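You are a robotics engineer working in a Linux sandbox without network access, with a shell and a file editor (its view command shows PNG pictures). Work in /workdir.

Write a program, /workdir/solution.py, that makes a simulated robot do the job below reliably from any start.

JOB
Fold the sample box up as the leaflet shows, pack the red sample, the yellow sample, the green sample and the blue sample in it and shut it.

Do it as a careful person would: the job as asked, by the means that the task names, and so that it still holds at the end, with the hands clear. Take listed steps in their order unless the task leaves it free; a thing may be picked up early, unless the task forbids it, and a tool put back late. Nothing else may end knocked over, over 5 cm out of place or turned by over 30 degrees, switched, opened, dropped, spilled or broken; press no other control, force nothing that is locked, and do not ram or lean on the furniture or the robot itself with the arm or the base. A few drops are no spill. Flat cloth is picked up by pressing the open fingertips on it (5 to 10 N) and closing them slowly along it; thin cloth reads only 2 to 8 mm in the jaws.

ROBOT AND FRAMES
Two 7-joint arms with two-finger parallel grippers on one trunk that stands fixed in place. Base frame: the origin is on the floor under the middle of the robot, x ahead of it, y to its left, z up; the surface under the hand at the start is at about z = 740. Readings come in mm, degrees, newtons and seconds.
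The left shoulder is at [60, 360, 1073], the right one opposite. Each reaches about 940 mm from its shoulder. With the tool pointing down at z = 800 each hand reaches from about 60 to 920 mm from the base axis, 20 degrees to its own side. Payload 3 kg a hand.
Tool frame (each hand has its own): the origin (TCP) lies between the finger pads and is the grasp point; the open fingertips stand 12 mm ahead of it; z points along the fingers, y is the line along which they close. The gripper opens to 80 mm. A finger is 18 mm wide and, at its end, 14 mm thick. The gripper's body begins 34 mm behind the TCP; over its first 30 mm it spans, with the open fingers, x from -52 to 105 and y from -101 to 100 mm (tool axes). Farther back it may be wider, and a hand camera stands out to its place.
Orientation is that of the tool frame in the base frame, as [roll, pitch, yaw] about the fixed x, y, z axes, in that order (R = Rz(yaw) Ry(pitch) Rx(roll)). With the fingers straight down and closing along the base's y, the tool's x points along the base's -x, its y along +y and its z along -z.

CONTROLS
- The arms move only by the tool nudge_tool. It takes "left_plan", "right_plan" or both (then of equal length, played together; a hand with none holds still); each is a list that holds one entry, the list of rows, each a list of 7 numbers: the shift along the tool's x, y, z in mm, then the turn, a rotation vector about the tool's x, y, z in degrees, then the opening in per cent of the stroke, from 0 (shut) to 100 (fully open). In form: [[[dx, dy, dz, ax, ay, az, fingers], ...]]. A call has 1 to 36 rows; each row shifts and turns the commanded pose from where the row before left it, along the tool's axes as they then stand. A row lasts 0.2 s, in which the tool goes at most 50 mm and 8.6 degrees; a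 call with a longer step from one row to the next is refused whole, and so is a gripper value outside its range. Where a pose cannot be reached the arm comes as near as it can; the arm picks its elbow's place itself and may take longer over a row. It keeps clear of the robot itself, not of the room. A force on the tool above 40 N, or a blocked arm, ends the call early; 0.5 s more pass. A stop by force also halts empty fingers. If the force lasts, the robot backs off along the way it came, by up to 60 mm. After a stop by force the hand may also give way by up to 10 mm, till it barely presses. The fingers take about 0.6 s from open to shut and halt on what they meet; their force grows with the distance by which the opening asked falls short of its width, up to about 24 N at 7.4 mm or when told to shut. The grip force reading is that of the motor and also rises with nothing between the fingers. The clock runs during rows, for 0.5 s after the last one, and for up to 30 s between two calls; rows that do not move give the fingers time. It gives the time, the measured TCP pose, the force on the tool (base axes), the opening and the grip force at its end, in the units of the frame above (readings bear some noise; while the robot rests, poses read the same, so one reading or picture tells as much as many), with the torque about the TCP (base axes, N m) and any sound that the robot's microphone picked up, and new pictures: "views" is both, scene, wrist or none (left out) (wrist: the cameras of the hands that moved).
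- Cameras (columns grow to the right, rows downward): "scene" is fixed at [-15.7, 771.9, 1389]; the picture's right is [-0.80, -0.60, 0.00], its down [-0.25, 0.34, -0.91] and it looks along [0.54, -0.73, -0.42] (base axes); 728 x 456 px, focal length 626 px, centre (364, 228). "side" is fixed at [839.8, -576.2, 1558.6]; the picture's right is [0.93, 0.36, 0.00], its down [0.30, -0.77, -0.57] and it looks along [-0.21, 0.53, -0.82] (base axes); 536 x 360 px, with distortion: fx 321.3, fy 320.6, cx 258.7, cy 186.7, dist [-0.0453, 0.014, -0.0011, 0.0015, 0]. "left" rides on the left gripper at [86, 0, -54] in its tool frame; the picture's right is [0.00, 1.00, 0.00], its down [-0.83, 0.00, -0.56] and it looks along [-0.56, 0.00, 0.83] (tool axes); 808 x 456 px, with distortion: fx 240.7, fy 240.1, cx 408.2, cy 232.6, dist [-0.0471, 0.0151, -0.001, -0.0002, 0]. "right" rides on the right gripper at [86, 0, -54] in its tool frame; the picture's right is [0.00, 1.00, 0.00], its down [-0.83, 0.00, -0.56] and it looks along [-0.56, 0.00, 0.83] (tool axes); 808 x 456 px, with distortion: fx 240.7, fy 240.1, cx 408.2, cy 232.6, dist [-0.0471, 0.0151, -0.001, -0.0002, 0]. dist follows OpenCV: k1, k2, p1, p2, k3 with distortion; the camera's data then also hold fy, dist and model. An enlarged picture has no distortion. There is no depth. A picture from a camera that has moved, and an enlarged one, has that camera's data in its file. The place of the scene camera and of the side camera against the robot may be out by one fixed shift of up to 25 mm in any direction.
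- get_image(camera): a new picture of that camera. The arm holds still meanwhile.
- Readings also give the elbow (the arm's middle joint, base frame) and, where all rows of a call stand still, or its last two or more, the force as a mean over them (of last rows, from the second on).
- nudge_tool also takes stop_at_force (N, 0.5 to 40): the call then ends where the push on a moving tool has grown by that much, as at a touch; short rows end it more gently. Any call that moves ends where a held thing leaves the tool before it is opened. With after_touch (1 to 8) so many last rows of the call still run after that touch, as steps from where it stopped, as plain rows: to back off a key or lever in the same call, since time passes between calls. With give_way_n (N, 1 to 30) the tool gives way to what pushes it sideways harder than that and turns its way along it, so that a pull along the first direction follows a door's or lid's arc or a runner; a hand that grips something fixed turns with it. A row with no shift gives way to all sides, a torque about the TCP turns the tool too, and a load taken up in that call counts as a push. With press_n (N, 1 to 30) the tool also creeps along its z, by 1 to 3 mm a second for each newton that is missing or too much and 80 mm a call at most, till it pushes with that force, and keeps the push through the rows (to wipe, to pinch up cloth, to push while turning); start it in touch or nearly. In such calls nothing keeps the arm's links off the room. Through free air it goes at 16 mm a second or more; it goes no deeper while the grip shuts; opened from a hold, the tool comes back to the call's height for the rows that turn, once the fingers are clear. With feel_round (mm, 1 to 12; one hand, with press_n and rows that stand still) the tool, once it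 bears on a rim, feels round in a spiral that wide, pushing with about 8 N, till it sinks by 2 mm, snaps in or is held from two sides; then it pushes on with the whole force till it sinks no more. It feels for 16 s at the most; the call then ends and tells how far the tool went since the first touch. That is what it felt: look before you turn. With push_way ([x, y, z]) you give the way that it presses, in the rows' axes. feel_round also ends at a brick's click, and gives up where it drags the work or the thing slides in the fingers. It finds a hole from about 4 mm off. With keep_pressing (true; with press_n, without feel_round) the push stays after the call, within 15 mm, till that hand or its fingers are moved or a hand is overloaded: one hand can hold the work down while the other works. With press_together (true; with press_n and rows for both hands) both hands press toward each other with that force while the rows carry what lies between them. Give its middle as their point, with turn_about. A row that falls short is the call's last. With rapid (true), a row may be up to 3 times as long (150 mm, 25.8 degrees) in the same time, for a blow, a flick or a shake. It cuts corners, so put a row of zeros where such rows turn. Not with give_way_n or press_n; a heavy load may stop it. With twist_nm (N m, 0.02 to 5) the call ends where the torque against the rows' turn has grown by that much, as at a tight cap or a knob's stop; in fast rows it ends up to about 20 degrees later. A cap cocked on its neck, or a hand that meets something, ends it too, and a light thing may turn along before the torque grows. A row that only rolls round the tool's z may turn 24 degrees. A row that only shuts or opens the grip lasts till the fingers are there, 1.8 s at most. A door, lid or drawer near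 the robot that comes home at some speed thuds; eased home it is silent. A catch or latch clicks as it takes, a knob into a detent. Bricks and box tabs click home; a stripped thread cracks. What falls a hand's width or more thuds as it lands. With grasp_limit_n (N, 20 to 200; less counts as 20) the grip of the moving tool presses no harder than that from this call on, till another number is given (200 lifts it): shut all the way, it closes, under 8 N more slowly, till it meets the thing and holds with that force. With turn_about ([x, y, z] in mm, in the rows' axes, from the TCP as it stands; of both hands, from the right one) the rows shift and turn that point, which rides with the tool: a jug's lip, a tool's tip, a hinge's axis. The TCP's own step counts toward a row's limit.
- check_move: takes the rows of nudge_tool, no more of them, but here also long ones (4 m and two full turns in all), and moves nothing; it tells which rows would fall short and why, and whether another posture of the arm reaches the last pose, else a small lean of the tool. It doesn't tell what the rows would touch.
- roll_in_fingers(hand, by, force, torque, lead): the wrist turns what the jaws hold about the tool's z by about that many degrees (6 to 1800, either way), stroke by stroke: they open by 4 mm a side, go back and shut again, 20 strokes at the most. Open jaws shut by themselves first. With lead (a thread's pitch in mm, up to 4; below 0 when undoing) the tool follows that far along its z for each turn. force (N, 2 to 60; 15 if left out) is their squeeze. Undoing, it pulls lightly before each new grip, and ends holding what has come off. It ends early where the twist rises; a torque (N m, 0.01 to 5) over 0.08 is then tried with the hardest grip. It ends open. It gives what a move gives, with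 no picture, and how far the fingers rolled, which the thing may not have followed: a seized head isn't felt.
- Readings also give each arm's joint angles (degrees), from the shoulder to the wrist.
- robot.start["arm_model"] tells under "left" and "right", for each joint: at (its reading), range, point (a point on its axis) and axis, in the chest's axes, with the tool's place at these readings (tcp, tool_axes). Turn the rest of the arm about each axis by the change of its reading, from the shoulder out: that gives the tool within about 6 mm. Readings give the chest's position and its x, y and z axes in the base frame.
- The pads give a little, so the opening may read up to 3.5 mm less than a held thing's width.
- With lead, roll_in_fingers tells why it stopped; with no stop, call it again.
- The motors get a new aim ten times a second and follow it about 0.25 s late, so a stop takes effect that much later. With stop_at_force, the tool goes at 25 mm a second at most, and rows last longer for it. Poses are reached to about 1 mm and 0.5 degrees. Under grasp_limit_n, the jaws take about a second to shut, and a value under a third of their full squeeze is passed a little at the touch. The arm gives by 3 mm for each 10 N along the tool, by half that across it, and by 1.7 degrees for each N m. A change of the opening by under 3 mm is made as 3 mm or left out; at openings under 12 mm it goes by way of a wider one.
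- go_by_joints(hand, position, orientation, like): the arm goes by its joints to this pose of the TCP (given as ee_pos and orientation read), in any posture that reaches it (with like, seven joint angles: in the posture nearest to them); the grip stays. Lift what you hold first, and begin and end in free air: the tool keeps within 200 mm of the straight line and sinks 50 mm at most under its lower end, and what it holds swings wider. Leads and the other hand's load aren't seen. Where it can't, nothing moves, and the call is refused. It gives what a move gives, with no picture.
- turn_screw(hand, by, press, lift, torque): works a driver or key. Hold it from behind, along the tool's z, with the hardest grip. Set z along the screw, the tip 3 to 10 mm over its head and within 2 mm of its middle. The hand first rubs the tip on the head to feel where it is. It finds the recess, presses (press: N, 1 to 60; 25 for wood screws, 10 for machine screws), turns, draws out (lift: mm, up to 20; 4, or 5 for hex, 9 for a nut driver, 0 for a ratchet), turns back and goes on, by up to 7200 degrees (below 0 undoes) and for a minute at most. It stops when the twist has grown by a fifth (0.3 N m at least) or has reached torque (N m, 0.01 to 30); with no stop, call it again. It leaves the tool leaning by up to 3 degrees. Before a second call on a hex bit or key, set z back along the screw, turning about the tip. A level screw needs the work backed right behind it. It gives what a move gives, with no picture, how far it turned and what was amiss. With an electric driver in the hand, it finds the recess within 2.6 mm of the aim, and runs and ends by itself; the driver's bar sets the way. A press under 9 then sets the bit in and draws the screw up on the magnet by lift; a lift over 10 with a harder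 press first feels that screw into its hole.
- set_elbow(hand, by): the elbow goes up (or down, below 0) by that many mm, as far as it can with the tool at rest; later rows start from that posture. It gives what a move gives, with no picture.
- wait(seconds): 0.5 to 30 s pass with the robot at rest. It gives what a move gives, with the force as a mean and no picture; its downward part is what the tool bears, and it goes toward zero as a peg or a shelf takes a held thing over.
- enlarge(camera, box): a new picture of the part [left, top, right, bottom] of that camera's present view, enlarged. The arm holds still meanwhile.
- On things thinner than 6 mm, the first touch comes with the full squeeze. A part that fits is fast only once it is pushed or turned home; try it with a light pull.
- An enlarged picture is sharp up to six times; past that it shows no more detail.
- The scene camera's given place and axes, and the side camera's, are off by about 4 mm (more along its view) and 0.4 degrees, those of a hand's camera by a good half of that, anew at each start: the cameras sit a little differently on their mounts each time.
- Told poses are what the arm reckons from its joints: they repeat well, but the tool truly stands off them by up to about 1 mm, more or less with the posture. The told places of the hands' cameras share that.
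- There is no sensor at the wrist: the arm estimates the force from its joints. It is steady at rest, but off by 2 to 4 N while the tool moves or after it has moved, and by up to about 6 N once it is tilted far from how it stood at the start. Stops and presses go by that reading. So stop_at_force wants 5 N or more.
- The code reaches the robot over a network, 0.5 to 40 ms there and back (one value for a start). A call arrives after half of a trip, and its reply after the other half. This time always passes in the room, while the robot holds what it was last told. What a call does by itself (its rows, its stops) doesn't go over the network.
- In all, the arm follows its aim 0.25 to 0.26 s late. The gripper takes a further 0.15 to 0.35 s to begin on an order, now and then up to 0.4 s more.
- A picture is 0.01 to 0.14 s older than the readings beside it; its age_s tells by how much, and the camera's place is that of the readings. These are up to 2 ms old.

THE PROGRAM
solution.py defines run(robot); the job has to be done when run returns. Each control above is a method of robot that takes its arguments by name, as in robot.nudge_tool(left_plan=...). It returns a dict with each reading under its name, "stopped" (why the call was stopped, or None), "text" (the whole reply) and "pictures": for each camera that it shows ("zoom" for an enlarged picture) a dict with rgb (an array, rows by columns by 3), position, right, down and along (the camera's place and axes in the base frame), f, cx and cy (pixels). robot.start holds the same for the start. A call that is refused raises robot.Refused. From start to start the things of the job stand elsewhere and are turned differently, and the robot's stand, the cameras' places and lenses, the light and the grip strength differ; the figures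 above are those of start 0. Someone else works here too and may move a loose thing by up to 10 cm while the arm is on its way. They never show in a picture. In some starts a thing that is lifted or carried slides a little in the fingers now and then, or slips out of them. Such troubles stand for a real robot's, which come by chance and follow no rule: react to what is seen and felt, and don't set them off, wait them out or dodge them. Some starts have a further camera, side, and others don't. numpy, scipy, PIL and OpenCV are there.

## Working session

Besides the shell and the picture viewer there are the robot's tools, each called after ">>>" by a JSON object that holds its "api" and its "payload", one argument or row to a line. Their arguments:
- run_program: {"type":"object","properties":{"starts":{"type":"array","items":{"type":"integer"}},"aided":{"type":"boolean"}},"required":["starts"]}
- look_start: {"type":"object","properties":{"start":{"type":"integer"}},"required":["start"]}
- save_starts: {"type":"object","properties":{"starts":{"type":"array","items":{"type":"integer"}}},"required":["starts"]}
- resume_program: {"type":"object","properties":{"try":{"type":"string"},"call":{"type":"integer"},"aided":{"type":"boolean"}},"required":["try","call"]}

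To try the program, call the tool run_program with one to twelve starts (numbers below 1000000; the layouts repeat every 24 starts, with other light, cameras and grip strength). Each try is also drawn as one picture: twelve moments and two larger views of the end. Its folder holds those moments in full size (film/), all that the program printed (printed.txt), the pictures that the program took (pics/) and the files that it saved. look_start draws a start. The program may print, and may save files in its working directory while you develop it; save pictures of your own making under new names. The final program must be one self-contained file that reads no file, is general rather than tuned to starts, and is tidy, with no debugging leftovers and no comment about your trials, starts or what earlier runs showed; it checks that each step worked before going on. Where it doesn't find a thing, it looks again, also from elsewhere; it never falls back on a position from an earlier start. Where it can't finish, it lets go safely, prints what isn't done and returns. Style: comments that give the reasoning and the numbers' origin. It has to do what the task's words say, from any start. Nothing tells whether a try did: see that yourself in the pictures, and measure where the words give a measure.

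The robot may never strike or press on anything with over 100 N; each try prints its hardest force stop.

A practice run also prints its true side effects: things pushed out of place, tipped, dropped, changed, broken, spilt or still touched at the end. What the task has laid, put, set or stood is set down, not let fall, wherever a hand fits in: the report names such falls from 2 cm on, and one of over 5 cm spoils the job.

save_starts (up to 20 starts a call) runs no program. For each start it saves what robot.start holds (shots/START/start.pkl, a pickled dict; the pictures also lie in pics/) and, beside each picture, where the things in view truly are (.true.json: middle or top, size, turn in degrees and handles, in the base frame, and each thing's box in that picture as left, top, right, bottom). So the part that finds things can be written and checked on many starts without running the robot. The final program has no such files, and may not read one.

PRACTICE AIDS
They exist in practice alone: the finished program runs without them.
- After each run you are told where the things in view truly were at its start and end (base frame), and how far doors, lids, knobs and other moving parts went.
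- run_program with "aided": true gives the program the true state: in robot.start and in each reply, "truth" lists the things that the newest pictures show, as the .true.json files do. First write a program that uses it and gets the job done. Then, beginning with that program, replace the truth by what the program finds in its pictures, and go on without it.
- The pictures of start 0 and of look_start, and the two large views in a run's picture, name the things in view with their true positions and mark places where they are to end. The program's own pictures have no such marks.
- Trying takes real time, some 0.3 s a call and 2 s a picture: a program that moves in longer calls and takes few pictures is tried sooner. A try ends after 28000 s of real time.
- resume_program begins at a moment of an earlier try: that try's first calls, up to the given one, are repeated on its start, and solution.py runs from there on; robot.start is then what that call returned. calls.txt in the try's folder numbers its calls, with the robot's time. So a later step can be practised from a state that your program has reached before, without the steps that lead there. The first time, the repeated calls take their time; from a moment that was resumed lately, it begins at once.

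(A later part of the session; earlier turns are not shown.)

```bash
cd /workdir; cat src/65_plan.py src/55_table.py src/50_samples.py
```

```text
# ---------------------------------------------------------------------------
# Planning how a sample is taken and where it is put
# ---------------------------------------------------------------------------

# Two rows of two. The 19 mm between the rows take a finger opened by 3 mm, and the
# rows keep clear of the inner wall (v = 64) and of the back ears.
SLOTS = {"red": (40, -23), "yellow": (40, 21), "green": (-40, -23), "blue": (-40, 21)}


class Grasp:
    """A way to take a sample, given in the sample's frame.

    The hand may lean about its closing line (pitch) or a little across it (roll), grip
    off the middle, or come askew, so that the closing jaws turn the sample into line.
    """

    def __init__(self, endwise, flipped, pitch, roll, offset, askew):
        yaw = 90 * endwise + 180 * flipped
        self.axes = rot(Z, yaw) @ rot(Y, pitch) @ rot(X, roll) @ DOWN
        # The walls are straight up to 20 mm; an end is solid only at the arch above them.
        self.point = vec(offset, 0, 24 if endwise else 20)
        self.askew = askew
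        self.size = SAMPLE_LENGTH if endwise else SAMPLE_WIDTH
        self.openings = (80,) if endwise else (60,) if askew else (50, 38)
        # Only a plain grip with the palm nearly level fits into the box.
        self.packs = not (endwise or roll or offset or askew) and abs(pitch) <= 10
        self.cost = abs(pitch) / 10 + abs(roll) / 5 + abs(offset) / 20 + abs(askew) / 10 + 6 * endwise

    def held(self, sample):
        """The tool's pose with the sample in its jaws."""
        return sample.to_base(self.point), rot(Z, sample.yaw) @ self.axes

    def before(self, sample):
        position, axes = self.held(sample)
        return position, rot(Z, self.askew) @ axes

    def palm_is_clear(self):
        palm = lattice([-24, 0, 24], [-12, 0, 12], [-34]) @ self.axes.T + self.point
        return np.all((palm[:, 2] > SAMPLE_HEIGHT + 3) | (np.abs(palm[:, 0]) > SAMPLE_LENGTH / 2 + 3))


def make_grasps():
    pitches = range(-40, 41, 10)
    ways = np.vstack([lattice([0], [0, 1], pitches, [-10, 0, 10], [-18, 0, 18], range(-40, 41, 20)),
                      lattice([1], [0, 1], pitches, [-10, 0, 10], [0], [0])])
    return sorted((g for g in (Grasp(*way) for way in ways) if g.palm_is_clear()), key=lambda g: g.cost)


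GRASPS = make_grasps()


HAND_POINTS = np.vstack([
    lattice(np.linspace(-24, 24, 5), np.linspace(-100, 100, 21), [-34]),             # palm
    lattice([-32, 32], np.linspace(-102, 102, 9), [-55, -95]),                       # body
    lattice([-52], [-17, 0, 17], [-46, -80]),                                        # its plug
    lattice([74, 97], [-15, 0, 15], [-47]), lattice([112], [-15, 0, 15], [-68]),     # camera
    [(48 * c, 48 * s, z) for c, s in map(cos_sin, range(0, 360, 45)) for z in (-120, -170, -230)]])
BALL = 62 * np.array([(c * r, s * r, z) for c, s in map(cos_sin, range(0, 360, 45))
                      for r, z in ((1, 0), (0.7, -0.7))])


def finger_points(opening):
    """The outer faces of the fingers, which flare from 18 mm above the tip."""
    profile = [(1, TIP), (7, TIP), (FINGER, TIP), (19, -14), (25, -22)]
    return np.array([(x, s * (opening / 2 + y), z) for y, z in profile for s in (-1, 1) for x in (-9, 0, 9)])


def wrist_centre(hand, position, axes):
    """From the arm model: 207 mm behind the TCP and 88 mm aside, toward the shoulder."""
    flange = position - 207 * axes[:, 2]
    toward = SHOULDER[hand] + 200 * Z - flange
    return flange + 88 * unit(toward - axes[:, 2] * (toward @ axes[:, 2]))


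def within_reach(hand, position, axes):
    """The stretched arm holds the wrist 715 mm from the shoulder; keep 15 mm in hand."""
    stretch = np.linalg.norm(wrist_centre(hand, position, axes) - SHOULDER[hand])
    bearing = np.degrees(np.arctan2(*(position - SHOULDER[hand])[1::-1]))
    last_joint = lean_and_yaw(hand, axes)[1] - YAW_MIDDLE[hand] - bearing + (-22 if hand == "left" else 22)
    return 320 < stretch < 700 and abs(last_joint) < 140


class Clearance:
    """Heights of all that a hand must miss, widened by a tight and by a roomy margin."""

    def __init__(self, table, box, samples):
        self.level = table.level
        loose = np.zeros(GRID.shape[:2], np.float32)
        for solid, axes, origin, _ in box.solids():
            low, high = solid.outline.min(0), solid.outline.max(0)
            points = lattice(np.arange(low[0], high[0] + 1, 3), np.arange(low[1], high[1] + 1, 3), [0])
            points = points[solid.holds(points)] @ axes.T + origin
            np.maximum.at(loose, cells(points), points[:, 2] + CARD / 2 - self.level)
        for sample in samples:
            points = sample.to_base(lattice(np.linspace(-35, 35, 25), np.linspace(-11, 11, 9), [SAMPLE_HEIGHT]))
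            np.maximum.at(loose, cells(points), points[:, 2] - self.level)
        fixed = table.heights.astype(np.float32)
        self.tight, self.roomy = (np.maximum(cv2.dilate(loose, disc(near)), cv2.dilate(fixed, disc(far)))
                                  for near, far in ((4, 8), (12, 24)))

    def cost(self, hand, position, axes, opening):
        """0 with room to spare, 3 if tight, None if the arm cannot stand there."""
        if not within_reach(hand, position, axes):
            return None
        wrist = wrist_centre(hand, position, axes)
        forearm = wrist + 130 * unit(SHOULDER[hand] + 200 * Z - wrist)
        points = np.vstack([np.vstack([HAND_POINTS, finger_points(opening)]) @ axes.T + position,
                            wrist + BALL, forearm + BALL])
        under, height = cells(points), points[:, 2] - self.level
        if np.all(height > self.roomy[under] + 2):
            return 0
        return 3 if np.all(height > self.tight[under] + 2) else None


def holds_on(sample, clearance, grasps=GRASPS, enough=10):
    """The plainest ways to take a sample: (cost, hand, grasp, opening)."""
    ways = []
    for grasp in grasps:
        if len(ways) >= enough and grasp.cost > ways[enough - 1][0]:
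            break
        for hand in HANDS:
            costs = [(clearance.cost(hand, *grasp.before(sample), opening), opening) for opening in grasp.openings]
            costs = [(cost + 0.5 * (opening < 50), opening) for cost, opening in costs if cost is not None]
            if costs:
                cost, opening = min(costs)
                ways.append((cost + grasp.cost, hand, grasp, opening))
        ways.sort(key=lambda way: way[0])
    return ways[:enough]


def plan_into_box(sample, slot, box, clearance):
    """Plans (hand, grasp, opening, target) that take a sample straight to its slot."""
    foot = box.to_base((*slot, CARD))
    plans = []
    for cost, hand, grasp, opening in holds_on(sample, clearance, [g for g in GRASPS if g.packs]):
        for target in (Sample(foot, box["yaw"] + turn) for turn in (0, 180)):
            if within_reach(hand, *grasp.held(target)):
                turn = np.diff([lean_and_yaw(hand, grasp.held(s)[1])[1] for s in (sample, target)])[0]
                plans.append((cost + abs(turn) / 180, (hand, grasp, opening, target)))
    return [plan for _, plan in sorted(plans, key=lambda p: p[0])]


def plan_to_park(sample, table, clearance, busy):
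    """Plans that set a sample down outside the busy area, best where the right hand can pack it."""
    ways = holds_on(sample, clearance)
    free = ~busy & (clearance.roomy < CARD / 2)
    upright = [grasp for grasp in GRASPS if grasp.cost == 0]
    footprint = lattice(np.linspace(-36, 36, 7), [-12, 0, 12], [0])
    spots = []
    for x, y, yaw in lattice(np.arange(table.edge + 25, table.edge + 420, 15),
                             np.arange(table.left_end - 25, table.left_end - 420, -15), range(0, 180, 30)):
        spot = Sample((x, y, table.level), yaw)
        corners = spot.to_base(footprint)
        if ways and free[cells(corners)].all() and all(table.holds(c, 12) for c in corners[[0, 2, -3, -1]]):
            again = [cost + 4 * (hand == "left") for hand in HANDS for grasp in upright
                     for cost in [clearance.cost(hand, *grasp.held(spot), 50)] if cost is not None]
            spots.append((min(again, default=7) + np.linalg.norm(spot.foot - sample.foot) / 150, spot))
    plans = []
    for spot_cost, spot in sorted(spots, key=lambda s: s[0]):
        for cost, hand, grasp, opening in ways:
            for target in (spot, Sample(spot.foot, spot.yaw + 180)):
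                room = clearance.cost(hand, *grasp.held(target), opening)
                if room is not None:
                    plans.append((cost + spot_cost + room, (hand, grasp, opening, target)))
        if len(plans) > 60:
            break
    return [plan for _, plan in sorted(plans, key=lambda p: p[0])]


def busy_area(start, work):
    """Cells that the blank sweeps on its way to the work place, or fingers visit there."""
    blank = lattice(np.arange(-140, 141, 3), np.arange(-290, 173, 3), [0])
    blank = blank[in_blank(blank)]
    busy = np.zeros(GRID.shape[:2], bool)
    for f in np.linspace(0, 1, 12):
        busy[cells(start.changed({k: start[k] + f * (work[k] - start[k]) for k in "xy"}).to_base(blank))] = True
        busy[cells(work.changed({"yaw": f * start["yaw"]}).to_base(blank))] = True
    u, v, _ = np.moveaxis(work.from_base(np.dstack([GRID, GRID[..., 0]])), -1, 0)
    busy |= (np.abs(u) < 260) & (v < -30)    # the sides' and wings' work
    busy |= (np.abs(u) < 140) & (v < 125)    # the ears'
    busy |= (np.abs(u) < 12) & (v < 206)     # the inner wall's
    return ndimage.binary_dilation(busy, disc(12))


def in_the_way(sample, busy):
    return busy[cells(sample.to_base(lattice(np.linspace(-36, 36, 7), [-12, 12], [0])))].any()


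def choose_work_place(table, box, samples):
    """Where to fold: square to the robot, in reach of both arms and with room all round.

    The far wing is out of reach beyond x = 620, and the left hand's holds beyond
    y = -250. The hands stand out 260 mm past the middle at the front wall and 390 mm
    at the lid. Within that, as few samples as may be should need moving.
    """
    x = np.clip(table.edge + 70, 595, 620)
    low = max(table.right_end + 390, -250)
    high = max(low, min(table.left_end - 260, -150))

    def bother(work):
        busy = busy_area(box, work)
        return sum(in_the_way(sample, busy) for sample in samples) + abs(work["y"] + 170) / 200

    return min((box.changed({"x": x, "y": y, "yaw": 0.0}) for y in np.linspace(low, high, 5)), key=bother)
# ---------------------------------------------------------------------------
# The table: where it is bare, and how high the things on it may stand
# ---------------------------------------------------------------------------

CELL = 4.0
GRID_X, GRID_Y = np.arange(240, 1140, CELL), np.arange(-860, 660, CELL)
GRID = np.stack(np.meshgrid(GRID_X, GRID_Y, indexing="ij"), -1)


def cells(points):
    """Index of the grid cell under each point."""
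    index = np.round((np.asarray(points)[..., :2] - GRID[0, 0]) / CELL).astype(int)
    return np.clip(index[..., 0], 0, len(GRID_X) - 1), np.clip(index[..., 1], 0, len(GRID_Y) - 1)


def disc(radius):
    reach = np.arange(-int(radius / CELL), int(radius / CELL) + 1) * CELL
    return (np.hypot(*np.meshgrid(reach, reach)) <= radius + 0.5).astype(np.uint8)


class Table:
    """The job's own table top: its front edge, its two ends and a map of heights."""

    def __init__(self, views, box):
        self.views, self.level = views, box["z"]
        self.ground = np.dstack([GRID, np.full(GRID.shape[:2], self.level)])
        self.seen = [v.sees(self.ground.reshape(-1, 3)).reshape(GRID.shape[:2]) for v in views]
        self.colours = [lookup(cv2.GaussianBlur(v.colour, (0, 0), 1.0), v.project(self.ground)) for v in views]
        flat = box.from_base(self.ground.reshape(-1, 3)) * vec(1, 1, 0)
        blank = in_blank(flat).reshape(GRID.shape[:2])
        self.blank = ndimage.binary_dilation(blank, disc(12))
        # What lies round the blank is mostly table, which gives the table's colour.
        self.own = self.like(ndimage.binary_dilation(blank, disc(28)) & ~self.blank)
        middle = np.abs(GRID_Y - box["y"]) < 300
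        first = GRID_X[self.own.argmax(0)][middle & self.own.any(0)]
        self.edge = np.percentile(first, 30)
        # Across the table, the top runs on for as long as a fifth of a 200 mm band is bare.
        band = (GRID_X > self.edge + 40) & (GRID_X < self.edge + 240)
        runs = ndimage.label((self.own | self.blank)[band].mean(0) > 0.2)[0]
        along = GRID_Y[runs == runs[cells(box.origin)[1]]]
        self.right_end, self.left_end = along[0], along[-1]
        self.heights = None

    def like(self, patch):
        """Cells that some view shows in this patch's tint; shade changes only the brightness."""
        tints = [np.log((c[..., [0, 2]] + 0.01) / (c[..., [1]] + 0.01)) for c in self.colours]
        known = [t[patch & seen] for t, seen in zip(tints, self.seen)]
        if not sum(len(k) for k in known):
            return np.zeros_like(patch)
        tint = np.median(np.concatenate(known), 0)
        return np.any([ndimage.binary_opening(seen & (np.linalg.norm(t - tint, axis=2) < 0.055)
                                              & (c[..., 1] > 0.35), np.ones((2, 2)))
                       for t, c, seen in zip(tints, self.colours, self.seen)], 0)

    def holds(self, point, margin=0.0):
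        return point[0] > self.edge + margin and self.right_end + margin < point[1] < self.left_end - margin

    def map_heights(self, samples):
        """Heights of everything but the box and the samples, which move."""
        x, y = GRID[..., 0], GRID[..., 1]
        beyond = self.like((y > self.left_end + 12) & (y < self.left_end + 28)
                           & (x > self.edge) & (x < self.edge + 300))
        bare = self.own | self.blank | (beyond & (y > self.left_end)) | (np.abs(y - self.left_end - 2) < 12)
        bare |= (x < self.edge + 10) & (y < self.left_end)  # in front of the table there is only floor
        for view, seen in zip(self.views, self.seen):
            hidden = np.zeros(view.pale.shape, np.uint8)
            for sample in samples:
                cv2.fillConvexPoly(hidden, np.round(sample.outline(view, 1.3)).astype(np.int32), 1)
            bare |= seen & (lookup(hidden, view.project(self.ground)) > 0) & (y < self.left_end + 20)
        taken = ndimage.binary_opening(~bare, np.ones((3, 3)))
        # Tools and trays get 120 mm. Whatever hides the table for more than 160 mm is
        # taken for a leaflet: it leans back by 36 degrees and overhangs its stand.
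        self.heights = 120.0 * taken
        for j in range(len(GRID_Y)):
            for run, in ndimage.find_objects(ndimage.label(taken[:, j] & (GRID_X > self.edge + 60))[0]):
                if (run.stop - run.start) * CELL > 160 and GRID_Y[j] > self.right_end:
                    behind = GRID_X[run.start:] - GRID_X[run.start]
                    self.heights[run.start:, j] = np.minimum(15 + 1.4 * behind, 290)
                    break
# ---------------------------------------------------------------------------
# The samples: painted covers, found by colour and fitted by their outline
# ---------------------------------------------------------------------------

HUES = {"red": 355, "yellow": 47, "green": 141, "blue": 212}  # in packing order
SAMPLE_LENGTH, SAMPLE_WIDTH, SAMPLE_HEIGHT = 72.0, 25.0, 31.0


def make_sample_hull():
    """Points on a cover's hull: straight walls, a round back and ends that curve in."""
    points = []
    for z, half_length, half_width in ((0, 30, 12.5), (6, 34, 12.5), (20, 36, 12.5),
                                       (26, 35, 10.5), (29.5, 33, 6), (31, 30, 0)):
        points += [(a * half_length, b * half_width, z) for a in (-1, 1) for b in (-1, 1)]
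    return np.array(points, float)


SAMPLE_HULL = make_sample_hull()


class Sample:
    """A sample's place: the middle of its foot in the base frame, and its long axis."""

    def __init__(self, foot, yaw):
        self.foot, self.yaw = np.asarray(foot, float), yaw

    def to_base(self, points):
        return np.asarray(points, float) @ rot(Z, self.yaw).T + self.foot

    def outline(self, view, grow=1.0):
        middle = vec(0, 0, SAMPLE_HEIGHT / 2)
        pixels = view.project(self.to_base(middle + (SAMPLE_HULL - middle) * grow))
        return cv2.convexHull(pixels.astype(np.float32))[:, 0]


def paint_masks(colour):
    """Where each paint shows.

    The limits part the paints from their look-alikes: the tan table and the brown cut
    edges (yellow), the pale green bench next door, and the floor, half as bright as blue.
    """
    hue, saturation, value = cv2.split(cv2.cvtColor(colour, cv2.COLOR_RGB2HSV))
    least = {"red": (0.35, 0.25), "yellow": (0.48, 0.45), "green": (0.33, 0.25), "blue": (0.38, 0.55)}
    return {name: (np.abs(wrap(hue - own)) < 14) & (saturation > least[name][0]) & (value > least[name][1])
            for name, own in HUES.items()}


def paint_votes(view, name):
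    """Per pixel 1: this paint, -1: plainly something else, 0: dark or another sample."""
    masks = paint_masks(view.colour)
    unsure = np.any(list(masks.values()), 0) | (view.colour[..., 1] < 0.42)
    return np.where(masks[name], 1.0, np.where(unsure, 0.0, -1.0)).astype(np.float32)


def votes_inside(votes, outline):
    """The votes within an outline, weighted by how much of each pixel it covers."""
    low = np.maximum(np.floor(outline.min(0)).astype(int) - 2, 0)
    high = np.minimum(np.ceil(outline.max(0)).astype(int) + 3, votes.shape[::-1])
    if np.any(high <= low):
        return np.zeros(1)
    fine = 4  # drawn this much finer than the pixels
    cover = np.zeros(((high - low) * fine)[::-1], np.uint8)
    cv2.fillConvexPoly(cover, np.round((outline - low + 0.5) * fine - 0.5).astype(np.int32), 255)
    cover = cv2.resize(cover, tuple(int(n) for n in high - low), interpolation=cv2.INTER_AREA) / 255.0
    return cover * votes[low[1]:high[1], low[0]:high[0]]


def fit_sample(guess, views, votes):
    """Move and turn the model until its outlines hold the most paint."""
    def score(sample):
        return sum(votes_inside(v, sample.outline(view)).sum() for view, v in zip(views, votes))

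    best = max((Sample(guess.foot, guess.yaw + turn) for turn in range(0, 180, 20)), key=score)
    best_score = score(best)
    for step in (6, 3, 1.5, 0.7, 0.35):
        for _ in range(8):
            moves = [Sample(best.to_base(s * step * axis), best.yaw) for s in (-1, 1) for axis in (X, Y)]
            moves += [Sample(best.foot, best.yaw + s * 2 * step) for s in (-1, 1)]
            scores = [score(move) for move in moves]
            if max(scores) <= best_score:
                break
            best, best_score = moves[int(np.argmax(scores))], max(scores)
    return best


def likeness(sample, views, votes):
    """Share of the outline filled with paint, less the paint just outside it (1: perfect)."""
    area = filled = spilt = 0.0
    for view, v in zip(views, votes):
        if view.sees([sample.to_base((0, 0, SAMPLE_HEIGHT / 2))])[0]:
            inner, outer = (votes_inside(v, sample.outline(view, grow)) for grow in (1.0, 1.35))
            area += cv2.contourArea(sample.outline(view))
            filled += inner.sum()
            spilt += outer[outer > 0].sum() - inner[inner > 0].sum()
    return (filled - 2 * spilt) / area if area else 0.0


def find_sample(name, views, level, plausible):
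    """The best-fitting patch of this paint at a plausible place, or None."""
    votes = [paint_votes(view, name) for view in views]
    guesses = []
    for view, v in zip(views, votes):
        _, _, stats, middles = cv2.connectedComponentsWithStats((v > 0).astype(np.uint8))
        eye = view.pose()[0]
        for area, ray in zip(stats[1:, cv2.CC_STAT_AREA], view.rays(middles)[1:]):
            depth = (level + SAMPLE_HEIGHT / 2 - eye[2]) / ray[2]
            foot = eye + depth * ray - SAMPLE_HEIGHT / 2 * Z
            # The smallest side of a sample covers 775 mm2.
            big = depth > 0 and area * (depth / view.focal[0]) ** 2 > 400
            if big and plausible(foot) and all(np.linalg.norm(foot - g.foot) > 20 for g in guesses):
                guesses.append(Sample(foot, 0))
    fits = [fit_sample(guess, views, votes) for guess in guesses]
    rated = [(likeness(fit, views, votes), fit) for fit in fits if plausible(fit.foot)]
    rating, best = max(rated, key=lambda r: r[0], default=(0, None))
    return best if rating > 0.45 else None
```

```bash
cd /workdir; cat src/30_camera.py src/40_fit.py; cat dev.py; cat last.sh all.sh
```

```text
# ---------------------------------------------------------------------------
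# Hand cameras
# ---------------------------------------------------------------------------

def hand_solids(position, axes, width):
    """Blocks a little larger than a gripper and its wrist, to tell what it hides."""
    parts = [block(-35, 35, -105, 105, -110, -32), block(-58, 120, -25, 25, -110, -42),
             block(-60, 60, -60, 60, -300, -100)]
    for s in (-1, 1):
        parts.append(block(-12, 12, s * (width / 2 - 2), s * (width / 2 + 17), -10, 15))
        parts.append(block(-13, 13, s * (width / 2 - 2), s * (width / 2 + 30), -36, -4))
    return [(part, axes, position, "hand") for part in parts]


class View:
    """One picture of a hand camera, with the hands as they stood."""

    def __init__(self, picture, mount, own_hand, other_hand):
        self.rgb = picture["rgb"]
        self.height, self.width = self.rgb.shape[:2]
        self.told_eye = vec(*picture["position"])
        told = np.stack([picture[k] for k in ("right", "down", "along")], 1)
        self.told_axes = Rotation.from_matrix(told).as_matrix()
        self.focal = vec(picture["f"], picture.get("fy") or picture["f"])
        self.centre = vec(picture["cx"], picture["cy"])
        self.dist = np.zeros(5) if picture.get("dist") is None else vec(*picture["dist"])
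        # Shared by all views of this hand: the camera's shift and turn on its mount,
        # then the arm's own offset in x and y.
        self.mount = mount
        # The block round the own camera is left out: the eye is inside it.
        own = hand_solids(*own_hand)
        self.hands = [own[0]] + own[3:] + hand_solids(*other_hand)
        # The palest tenth of any picture is card or paper, which gives the white. Card is
        # both bright and colourless; the table is nearly as bright but tinted, so every
        # bit of tint is counted against the brightness.
        smooth = cv2.GaussianBlur(self.rgb.astype(np.float32), (0, 0), 0.7)
        least = smooth.min(2)
        self.colour = smooth / np.median(smooth[least >= np.percentile(least, 90)], 0)
        self.pale = np.maximum(2.5 * self.colour.min(2) - 1.5 * self.colour.max(2), 0)

    def pose(self):
        turn = Rotation.from_rotvec(self.mount[3:6], degrees=True).as_matrix()
        eye = self.told_eye + self.told_axes @ self.mount[:3] + vec(*self.mount[6:], 0)
        return eye, self.told_axes @ turn

    def project(self, points):
        """Pixels of base-frame points; far off the picture if behind the camera."""
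        eye, axes = self.pose()
        local = (np.asarray(points, float) - eye) @ axes
        depth = np.maximum(local[..., 2], 1e-3)
        x, y = np.clip(local[..., 0] / depth, -4, 4), np.clip(local[..., 1] / depth, -4, 4)
        k1, k2, p1, p2, k3 = self.dist
        r2 = x * x + y * y
        radial = 1 + r2 * (k1 + r2 * (k2 + r2 * k3))
        return self.centre + self.focal * np.stack(
            [x * radial + 2 * p1 * x * y + p2 * (r2 + 2 * x * x),
             y * radial + p1 * (r2 + 2 * y * y) + 2 * p2 * x * y], -1)

    def rays(self, pixels):
        matrix = np.array([[self.focal[0], 0, self.centre[0]],
                           [0, self.focal[1], self.centre[1]], [0, 0, 1]])
        flat = cv2.undistortPoints(np.reshape(pixels, (-1, 1, 2)).astype(float), matrix, self.dist)
        return np.c_[flat.reshape(-1, 2), np.ones(len(flat))] @ self.pose()[1].T

    def shows(self, pixels, margin=4):
        return np.all((pixels > margin) & (pixels < vec(self.width, self.height) - 1 - margin), -1)

    def first_hit(self, rays, solids):
        """For each ray: the solid that it meets (-1: none), if at a cut edge, and how far."""
        eye = self.pose()[0]
        nearest = np.full(len(rays), np.inf)
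        which, cut = np.full(len(rays), -1), np.zeros(len(rays), bool)
        for index, (solid, axes, origin, _) in enumerate(solids):
            reach, face = solid.hit((eye - origin) @ axes, rays @ axes)
            closer = reach < nearest
            nearest[closer], which[closer], cut[closer] = reach[closer], index, solid.cut[face[closer]]
        return which, cut, nearest

    def sees(self, points, solids=()):
        """Which points are in the picture and not behind a hand or these solids."""
        points = np.asarray(points, float)
        reach = self.first_hit(points - self.pose()[0], self.hands + list(solids))[2]
        return self.shows(self.project(points)) & (reach > 0.98)


def lookup(image, pixels):
    pixels = np.asarray(pixels, np.float32)
    grid = pixels.reshape(len(pixels), -1, 2)
    values = cv2.remap(image, grid[..., 0], grid[..., 1], cv2.INTER_LINEAR,
                       borderMode=cv2.BORDER_REPLICATE)
    return values.reshape(pixels.shape[:-1] + image.shape[2:])
# ---------------------------------------------------------------------------
# Fitting the box to pictures by its edges
# ---------------------------------------------------------------------------

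EDGE_STEP = 0.10  # least fall in paleness over 2 px that counts as an edge; grain gives ~0.03
ALL_RIMS = np.arange(len(RIM_PANEL))
MOUNT_SPREAD = [3, 3, 3, 0.3, 0.3, 0.3]  # mm and degrees, from the robot's data


class Edges:
    """The rim points where a view should show white card end against something darker."""

    def __init__(self, view, box, which=ALL_RIMS):
        points, along, facing = box.rims(which)
        sight = view.pose()[0] - points
        distance = np.linalg.norm(sight, axis=1)
        crease = RIM_FACE[which] == 0
        # A crease's outline lies half the card's thickness beside its axis.
        beside = np.cross(along, sight)
        beside /= np.linalg.norm(beside, axis=1)[:, None]
        pixels = view.project(points + CARD / 2 * beside * crease[:, None])
        step = view.project(points + along) - view.project(points)
        normals = np.c_[-step[:, 1], step[:, 0]] / (np.linalg.norm(step, axis=1)[:, None] + 1e-9)
        # A face seen flatter than 10 degrees is too thin to give an edge.
        keep = view.shows(pixels, 6) & (crease | (np.sum(sight * facing, 1) > 0.17 * distance))
        if keep.any():
            solids = box.solids() + view.hands
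            is_card = np.array([name in PANELS for *_, name in solids] + [False])
            probes = np.vstack([pixels[keep] + d * normals[keep] for d in (-2.0, 0.8, 2.5)])
            hit, cut, depth = (a.reshape(3, -1) for a in view.first_hit(view.rays(probes), solids))
            own_depth = -sight[keep] @ view.pose()[1][:, 2]
            white = is_card[hit[0]] & ~cut[0] & (np.abs(depth[0] - own_depth) < 12)
            dark = (hit[1:] == -1) | (cut[1:] & ~crease[keep])
            keep[keep] = white & dark.all(0)
        self.view, self.which = view, which[keep]
        self.pixels, self.normals = pixels[keep], normals[keep]

    def search(self, reach):
        """Offset (px) and strength of the best falling edge within reach of each point."""
        if not len(self.which):
            return np.zeros(0), np.zeros(0)
        steps = np.arange(-reach - 1.5, reach + 1.6, 0.5)
        line = self.pixels[:, None] + steps[:, None] * self.normals[:, None]
        aside = self.normals[:, None, ::-1] * vec(1, -1)
        profile = np.mean([lookup(self.view.pale, line + d * aside) for d in (-1.5, 0, 1.5)], 0)
        fall = profile[:, :-4] - profile[:, 4:]
        offsets = steps[2:-2]
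        best = 1 + np.argmax(fall[:, 1:-1] * np.exp(-0.5 * (offsets[1:-1] / reach) ** 2), 1)
        before, peak, after = (fall[np.arange(len(best)), best + d] for d in (-1, 0, 1))
        bend = np.minimum(before - 2 * peak + after, -1e-6)
        return offsets[best] + 0.5 * np.clip(0.5 * (before - after) / bend, -1, 1), peak

    def found(self, reach=2.0):
        offset, strength = self.search(reach)
        return (strength > EDGE_STEP) & (np.abs(offset) < reach + 0.3)


def support(box, views, which=ALL_RIMS, reach=2.0):
    """How many edge points the views bear out, and how many they should show."""
    found = np.concatenate([Edges(view, box, which).found(reach) for view in views])
    return int(found.sum()), len(found)


def merit(box, views, which=ALL_RIMS, reach=2.0):
    """Edges found less half of those missed: shade can hide an edge, but seldom makes one."""
    found, expected = support(box, views, which, reach)
    return found - 0.5 * (expected - found)


def refine(box, views, free, reaches=(8, 5, 3, 2), mounts=(), which=ALL_RIMS):
    """Robust least squares on the edge offsets.

    free maps each value that may change to how far it may well be off, which keeps a
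    crease that no picture shows where it was. With mounts, those cameras are fitted too.
    """
    keys = list(free)
    spread = np.r_[[free[k] for k in keys], MOUNT_SPREAD * len(mounts)]
    values = np.concatenate([[box[k] for k in keys], *(m[:6] for m in mounts)])
    expected = np.r_[values[:len(keys)], np.zeros(6 * len(mounts))]

    def apply(numbers):
        for i, mount in enumerate(mounts):
            mount[:6] = numbers[len(keys) + 6 * i:][:6]
        return box.changed(dict(zip(keys, numbers)))

    for reach in reaches:
        edges = [Edges(view, apply(values), which) for view in views]
        offset, strength = (np.concatenate(c) for c in zip(*(e.search(reach) for e in edges)))

        def across(numbers):
            trial = apply(numbers)
            return np.concatenate([np.sum(e.view.project(trial.rims(e.which)[0]) * e.normals, 1)
                                   for e in edges])

        here = across(values)
        slope = np.stack([across(values + 0.01 * d) - here for d in np.eye(len(values))], 1) / 0.01
        step = np.zeros(len(values))
        for scale in (reach, reach * 0.7, reach * 0.5, reach * 0.5):
            # Neighbouring points share their errors, so each counts as a 2 px measurement.
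            weight = 0.25 * (strength > EDGE_STEP) / (1 + ((offset - slope @ step) / scale) ** 2) ** 2
            step = np.linalg.solve(slope.T @ (slope * weight[:, None]) + np.diag(spread ** -2.0),
                                   slope.T @ (weight * offset) + (expected - values) / spread ** 2)
        values = values + step
    return apply(values)


def scan_crease(box, views, name, low, high):
    """Try a crease's whole range, in steps that move what it carries by about 2.5 mm."""
    which = ALL_RIMS[rims_carried_by([name])]
    panel = PANELS[name]
    lever = np.linalg.norm(np.cross(RIM_POINT[which] - panel.hinge, panel.axis), axis=1).max()
    angles = np.arange(low, high, np.degrees(2.5 / lever))
    scores = [merit(box.changed({name: a}), views, which, 2.5) - 0.02 * abs(a - box[name]) for a in angles]
    return box.changed({name: angles[np.argmax(scores)]})


def search_places(box, view, reach_x, reach_y, reach_yaw, step=8.0):
    """The six likeliest places of the box in one view, by trying a grid of them."""
    smooth = cv2.GaussianBlur(view.pale, (0, 0), 1.2)
    slope = np.stack(np.gradient(smooth)[::-1], -1)
    # Every edge counts alike, so that the table's edge against the floor does not win.
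    slope /= np.maximum(np.linalg.norm(slope, axis=2, keepdims=True), EDGE_STEP / 2)
    pixel = np.linalg.norm(view.pose()[0] - box.origin) / view.focal[0]
    slope = cv2.GaussianBlur(slope, (0, 0), 0.4 * step / pixel)
    shifts = np.array([(x, y, 0) for x in np.arange(-reach_x, reach_x + 1, step)
                       for y in np.arange(-reach_y, reach_y + 1, step)])
    ranked = []
    for yaw in box["yaw"] + np.arange(-reach_yaw, reach_yaw + 1, step / 2.5):
        turned = box.changed({"yaw": yaw})
        which = Edges(view, turned).which
        if not len(which):
            continue
        points, along, _ = turned.rims(which[::len(which) // 100 + 1])
        pixels = view.project(points + shifts[:, None])
        way = view.project(points + along + shifts[:, None]) - pixels
        here = lookup(slope, pixels)
        fall = (here[..., 0] * way[..., 1] - here[..., 1] * way[..., 0]) / (np.linalg.norm(way, axis=2) + 1e-9)
        scores = np.mean(fall * view.shows(pixels), 1)
        x, y, _ = box.origin + shifts[scores.argmax()]
        ranked.append((scores.max(), turned.changed({"x": x, "y": y})))
    return [place for _, place in sorted(ranked, key=lambda r: -r[0])[:6]]


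def relocate(box, views, reach_x, reach_y, reach_yaw):
    places = [refine(place, views, {"x": 10, "y": 10, "yaw": 4}, (12, 8, 5, 3))
              for place in search_places(box, views[0], reach_x, reach_y, reach_yaw)]
    return max(places + [box], key=lambda place: merit(place, views, reach=4.0))

# ======================= development wrapper (not part of the program) =======================
import pickle, base64, traceback, time, zlib
np.set_printoptions(precision=1, suppress=True, linewidth=220)
SHORT={('side',-1):'NS',('side',1):'FS',('ear',-1,1):'NFE',('ear',1,1):'FFE',('ear',-1,-1):'NBE',('ear',1,-1):'FBE','front':'FW','top':'WT','inner':'IW','back':'BW','lid':'LID','flap':'FL',('wing',-1):'NW',('wing',1):'FWG'}
TRUE={'right side':'NS','left side':'FS','right front ear':'NFE','left front ear':'FFE','right back ear':'NBE','left back ear':'FBE','front wall':'FW','wall top':'WT','inner wall':'IW','back wall':'BW','lid':'LID','lid flap':'FL','right lid wing':'NW','left lid wing':'FWG'}
class Dev:
    n=0; T={}; rig=None; looks=[]; gap=(99,); trace=False; points={}; t0=time.time(); fmax=(0,)
class Spy:
    def __init__(s,robot): s.r=robot; s.start=robot.start; s.Refused=robot.Refused; s.see(robot.start)
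    def see(s,r):
        for t in r.get('truth') or []: Dev.T[t['name'].replace('sample box ','')]=dict(t,n=Dev.n)
    def __getattr__(s,name):
        def call(**k):
            if Dev.trace and name=='nudge_tool': k['views']='wrist'
            r=getattr(s.r,name)(**k)
            if name!='check_move': Dev.n+=1
            s.see(r)
            if 'left_joint angles' in r: Dev.extra.setdefault('calls',[]).append((Dev.n,name,{k:v for k,v in r.items() if k.startswith(('left_','right_','stopped'))},'other arm' in r['text']))
            if name=='nudge_tool':
                ex=[l for l in r['text'].split('\n') if not l.startswith(('t:','left_','right_','chest','stops so','left joints','right joints','truth','picture')) and l.strip()]
                if ex and not ('stop_at_force' in k and len(ex)==1): print(f'  #{Dev.n} TXT',[e[:170] for e in ex])
                if Dev.trace:
                    g=Dev.rig; g.reading=r; f=lambda v:','.join(f'{x:.0f}' for x in v)
                    print(f'  #{Dev.n}',*[f"{h[0]}({f(g.at(h))}) F({f(g.force(h))}) w{g.width(h):.0f}" for h in HANDS if h+'_plan' in k],true_line(Dev.trace))
            return r
        return call
def true_line(only=None):
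    if 'sample box' not in Dev.T: return ''
    b=Dev.T['sample box']
    return ' '.join(f"{v}{Dev.T[k]['now']:.0f}" for k,v in TRUE.items() if k in Dev.T and Dev.T[k]['n']==Dev.n and abs(Dev.T[k]['now'])>.5 and (only is True or not only or v in only))+f" |{b['centre'][0]:.0f},{b['centre'][1]:.0f},{b['centre'][2]-741:.0f} y{wrap(b['yaw']-180):.0f} t{b['tilt']}"
def true_state():
    if 'sample box' not in Dev.T: return None
    b=Dev.T['sample box']; inv={v:k for k,v in SHORT.items()}
    return {'x':b['centre'][0],'y':b['centre'][1],'z':740.,'yaw':wrap(b['yaw']-180),**{inv[v]:Dev.T[k]['now'] for k,v in TRUE.items() if k in Dev.T}}
def pack_view(v):
    d={k:x for k,x in v.__dict__.items() if k not in('colour','pale','hands','rgb')}; d['mount']=v.mount.copy()
    d['png']=cv2.imencode('.png',v.rgb)[1]; d['handposes']=v.handposes; return d
_View_init=View.__init__
def _vi(s,picture,mount,own,other): _View_init(s,picture,mount,own,other); s.handposes=(own,other); s.n=Dev.n
View.__init__=_vi
_fit_box=fit_box
def fit_box(box,views,scans):
    t=time.time(); r=_fit_box(box,views,scans); T=true_state()
    Dev.looks.append(dict(n=Dev.n,prior=box.state,views=[pack_view(v) for v in views],scans=scans,fit=r and r.state,truth=T))
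    e=r or box; sup=support(e,views)
    line=f"#{Dev.n} look{len(views)} {'ok' if r else 'NONE'} {sup[0]}/{sup[1]} {time.time()-t:.0f}s "
    if T:
        line+=f"d({e['x']-T['x']:.1f},{e['y']-T['y']:.1f},{e['yaw']-T['yaw']:.1f}) "+' '.join(f"{SHORT[k]}{e[k]:.0f}/{T[k]:.0f}" for k in SHORT if k in T and (k in scans or abs(e[k]-T[k])>3))
    else: line+=f"({e['x']:.1f},{e['y']:.1f},{e['yaw']:.1f}) "+' '.join(f"{SHORT[k]}{e[k]:.0f}" for k in SHORT if k in scans or abs(e[k]-box[k])>3)
    if len(views)>1 or not r or VERBOSE or np.linalg.norm(e.origin-box.origin)>4: print(line)
    return r
_BODY=[block(-22,22,-100,100,-100,-34),block(-32,32,-102,102,-100,-55),block(-52,-28,-17,17,-80,-46),block(74,112,-15,15,-80,-47),block(-48,48,-48,48,-260,-100)]
def hand_gap(a,b):
    pts=np.vstack([HAND_POINTS,finger_points(a[2])])@a[1].T+a[0]; q=(pts-b[0])@b[1]
    S=_BODY+[block(-9,9,s*b[2]/2,s*(b[2]/2+15),-34,12) for s in(-1,1)]
    return min((q@x.normals.T-x.offsets).max(1).min() for x in S)
_paths=Rig.paths
def _p(s,routes,step,turn):
    P=_paths(s,routes,step,turn); n=len(next(iter(P.values())))
    for i in range(n):
        a,b=[(q[0]+s.offset(h),q[1],q[2]) for h in HANDS for q in [P[h][i] if h in P else s.aim[h]]]
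        if np.linalg.norm(a[0]-b[0])<330:
            g=min(hand_gap(a,b),hand_gap(b,a))
            if g<Dev.gap[0]: Dev.gap=(g,Dev.n+1)
    return P
Rig.paths=_p
def stage(name):
    f=globals()[name]
    def w(*a,**k):
        job=Dev.job; tag=name+str([x for x in a[1:] if isinstance(x,(int,str,tuple))] or '')
        Dev.points[Dev.n]=(tag,job_state(job)); Dev.gap=(99,); n0=Dev.n; old=Dev.trace
        if name in TRACE: Dev.trace=TRACE[name]
        print(f'>> #{Dev.n} {tag} t={job.rig.reading["t"]:.0f} real={time.time()-Dev.t0:.0f}')
        try: return f(*a,**k)
        finally:
            Dev.trace=old
            if Dev.gap[0]<12: print('   hand gap',round(Dev.gap[0]),'at',Dev.gap[1])
    globals()[name]=w
def job_state(job):
    g=job.rig; d=dict(box=g.box.state,mount=g.mount,sink=g.sink,aim=g.aim,clicks=g.clicks)
    for k,v in job.__dict__.items():
        if k=='table' and v is not None: d[k]={a:b for a,b in v.__dict__.items() if a in('level','edge','right_end','left_end','heights')}
        elif k=='samples': d[k]={a:b and (b.foot,b.yaw) for a,b in v.items()}
        elif k=='work' and v is not None: d[k]=v.state
        elif k!='rig': d[k]=v
    return zlib.compress(pickle.dumps(d))
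def load_state(job,blob):
    d=pickle.loads(zlib.decompress(base64.b64decode(blob))); g=job.rig
    g.box=Box(d.pop('box')); g.mount=d.pop('mount'); g.sink=d.pop('sink'); g.aim=d.pop('aim'); g.clicks=d.pop('clicks')
    for k,v in d.items():
        if k=='table' and v is not None: job.table=Table.__new__(Table); job.table.__dict__.update(v)
        elif k=='samples': job.samples={a:b and Sample(*b) for a,b in v.items()}
        elif k=='work' and v is not None: job.work=Box(v)
        else: setattr(job,k,v)
for _n in STAGES:
    if _n in globals(): stage(_n)
_Job_init=Job.__init__
def _ji(s,robot):
    _Job_init(s,robot); Dev.job=s; Dev.rig=s.rig
    if RESUME: load_state(s,RESUME[1]); Dev.n=RESUME[0]
Job.__init__=_ji
_run=run
def run(robot):
    Dev.n=0; Dev.T={}; Dev.looks=[]; Dev.points={}; Dev.t0=time.time(); Dev.extra={}
    try: (globals().get('experiment') or _run)(Spy(robot))
    except Exception: print(traceback.format_exc()[-900:])
    finally:
        print('END',Dev.n,true_line(),f'real={time.time()-Dev.t0:.0f}')
        pickle.dump(dict(looks=Dev.looks,points=Dev.points,extra=Dev.extra,T=Dev.T),open('data.pkl','wb'))
        print('\n'*4000)
#!/bin/bash
d=$(ls -d runs/* | sort -V | tail -1); echo $d; grep -v '^\s*$' $d/printed.txt | cut -c1-${1:-230}
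#!/bin/bash
# prints the printed.txt of all starts of the newest run
n=$(ls -d runs/* | sort -V | tail -1 | sed 's/_start.*//')
for d in $(ls -d ${n}_start* | sort -V); do echo "== $d"; grep -v '^\s*$' $d/printed.txt | grep -E "${2:-.}" | cut -c1-${1:-200}; done
```

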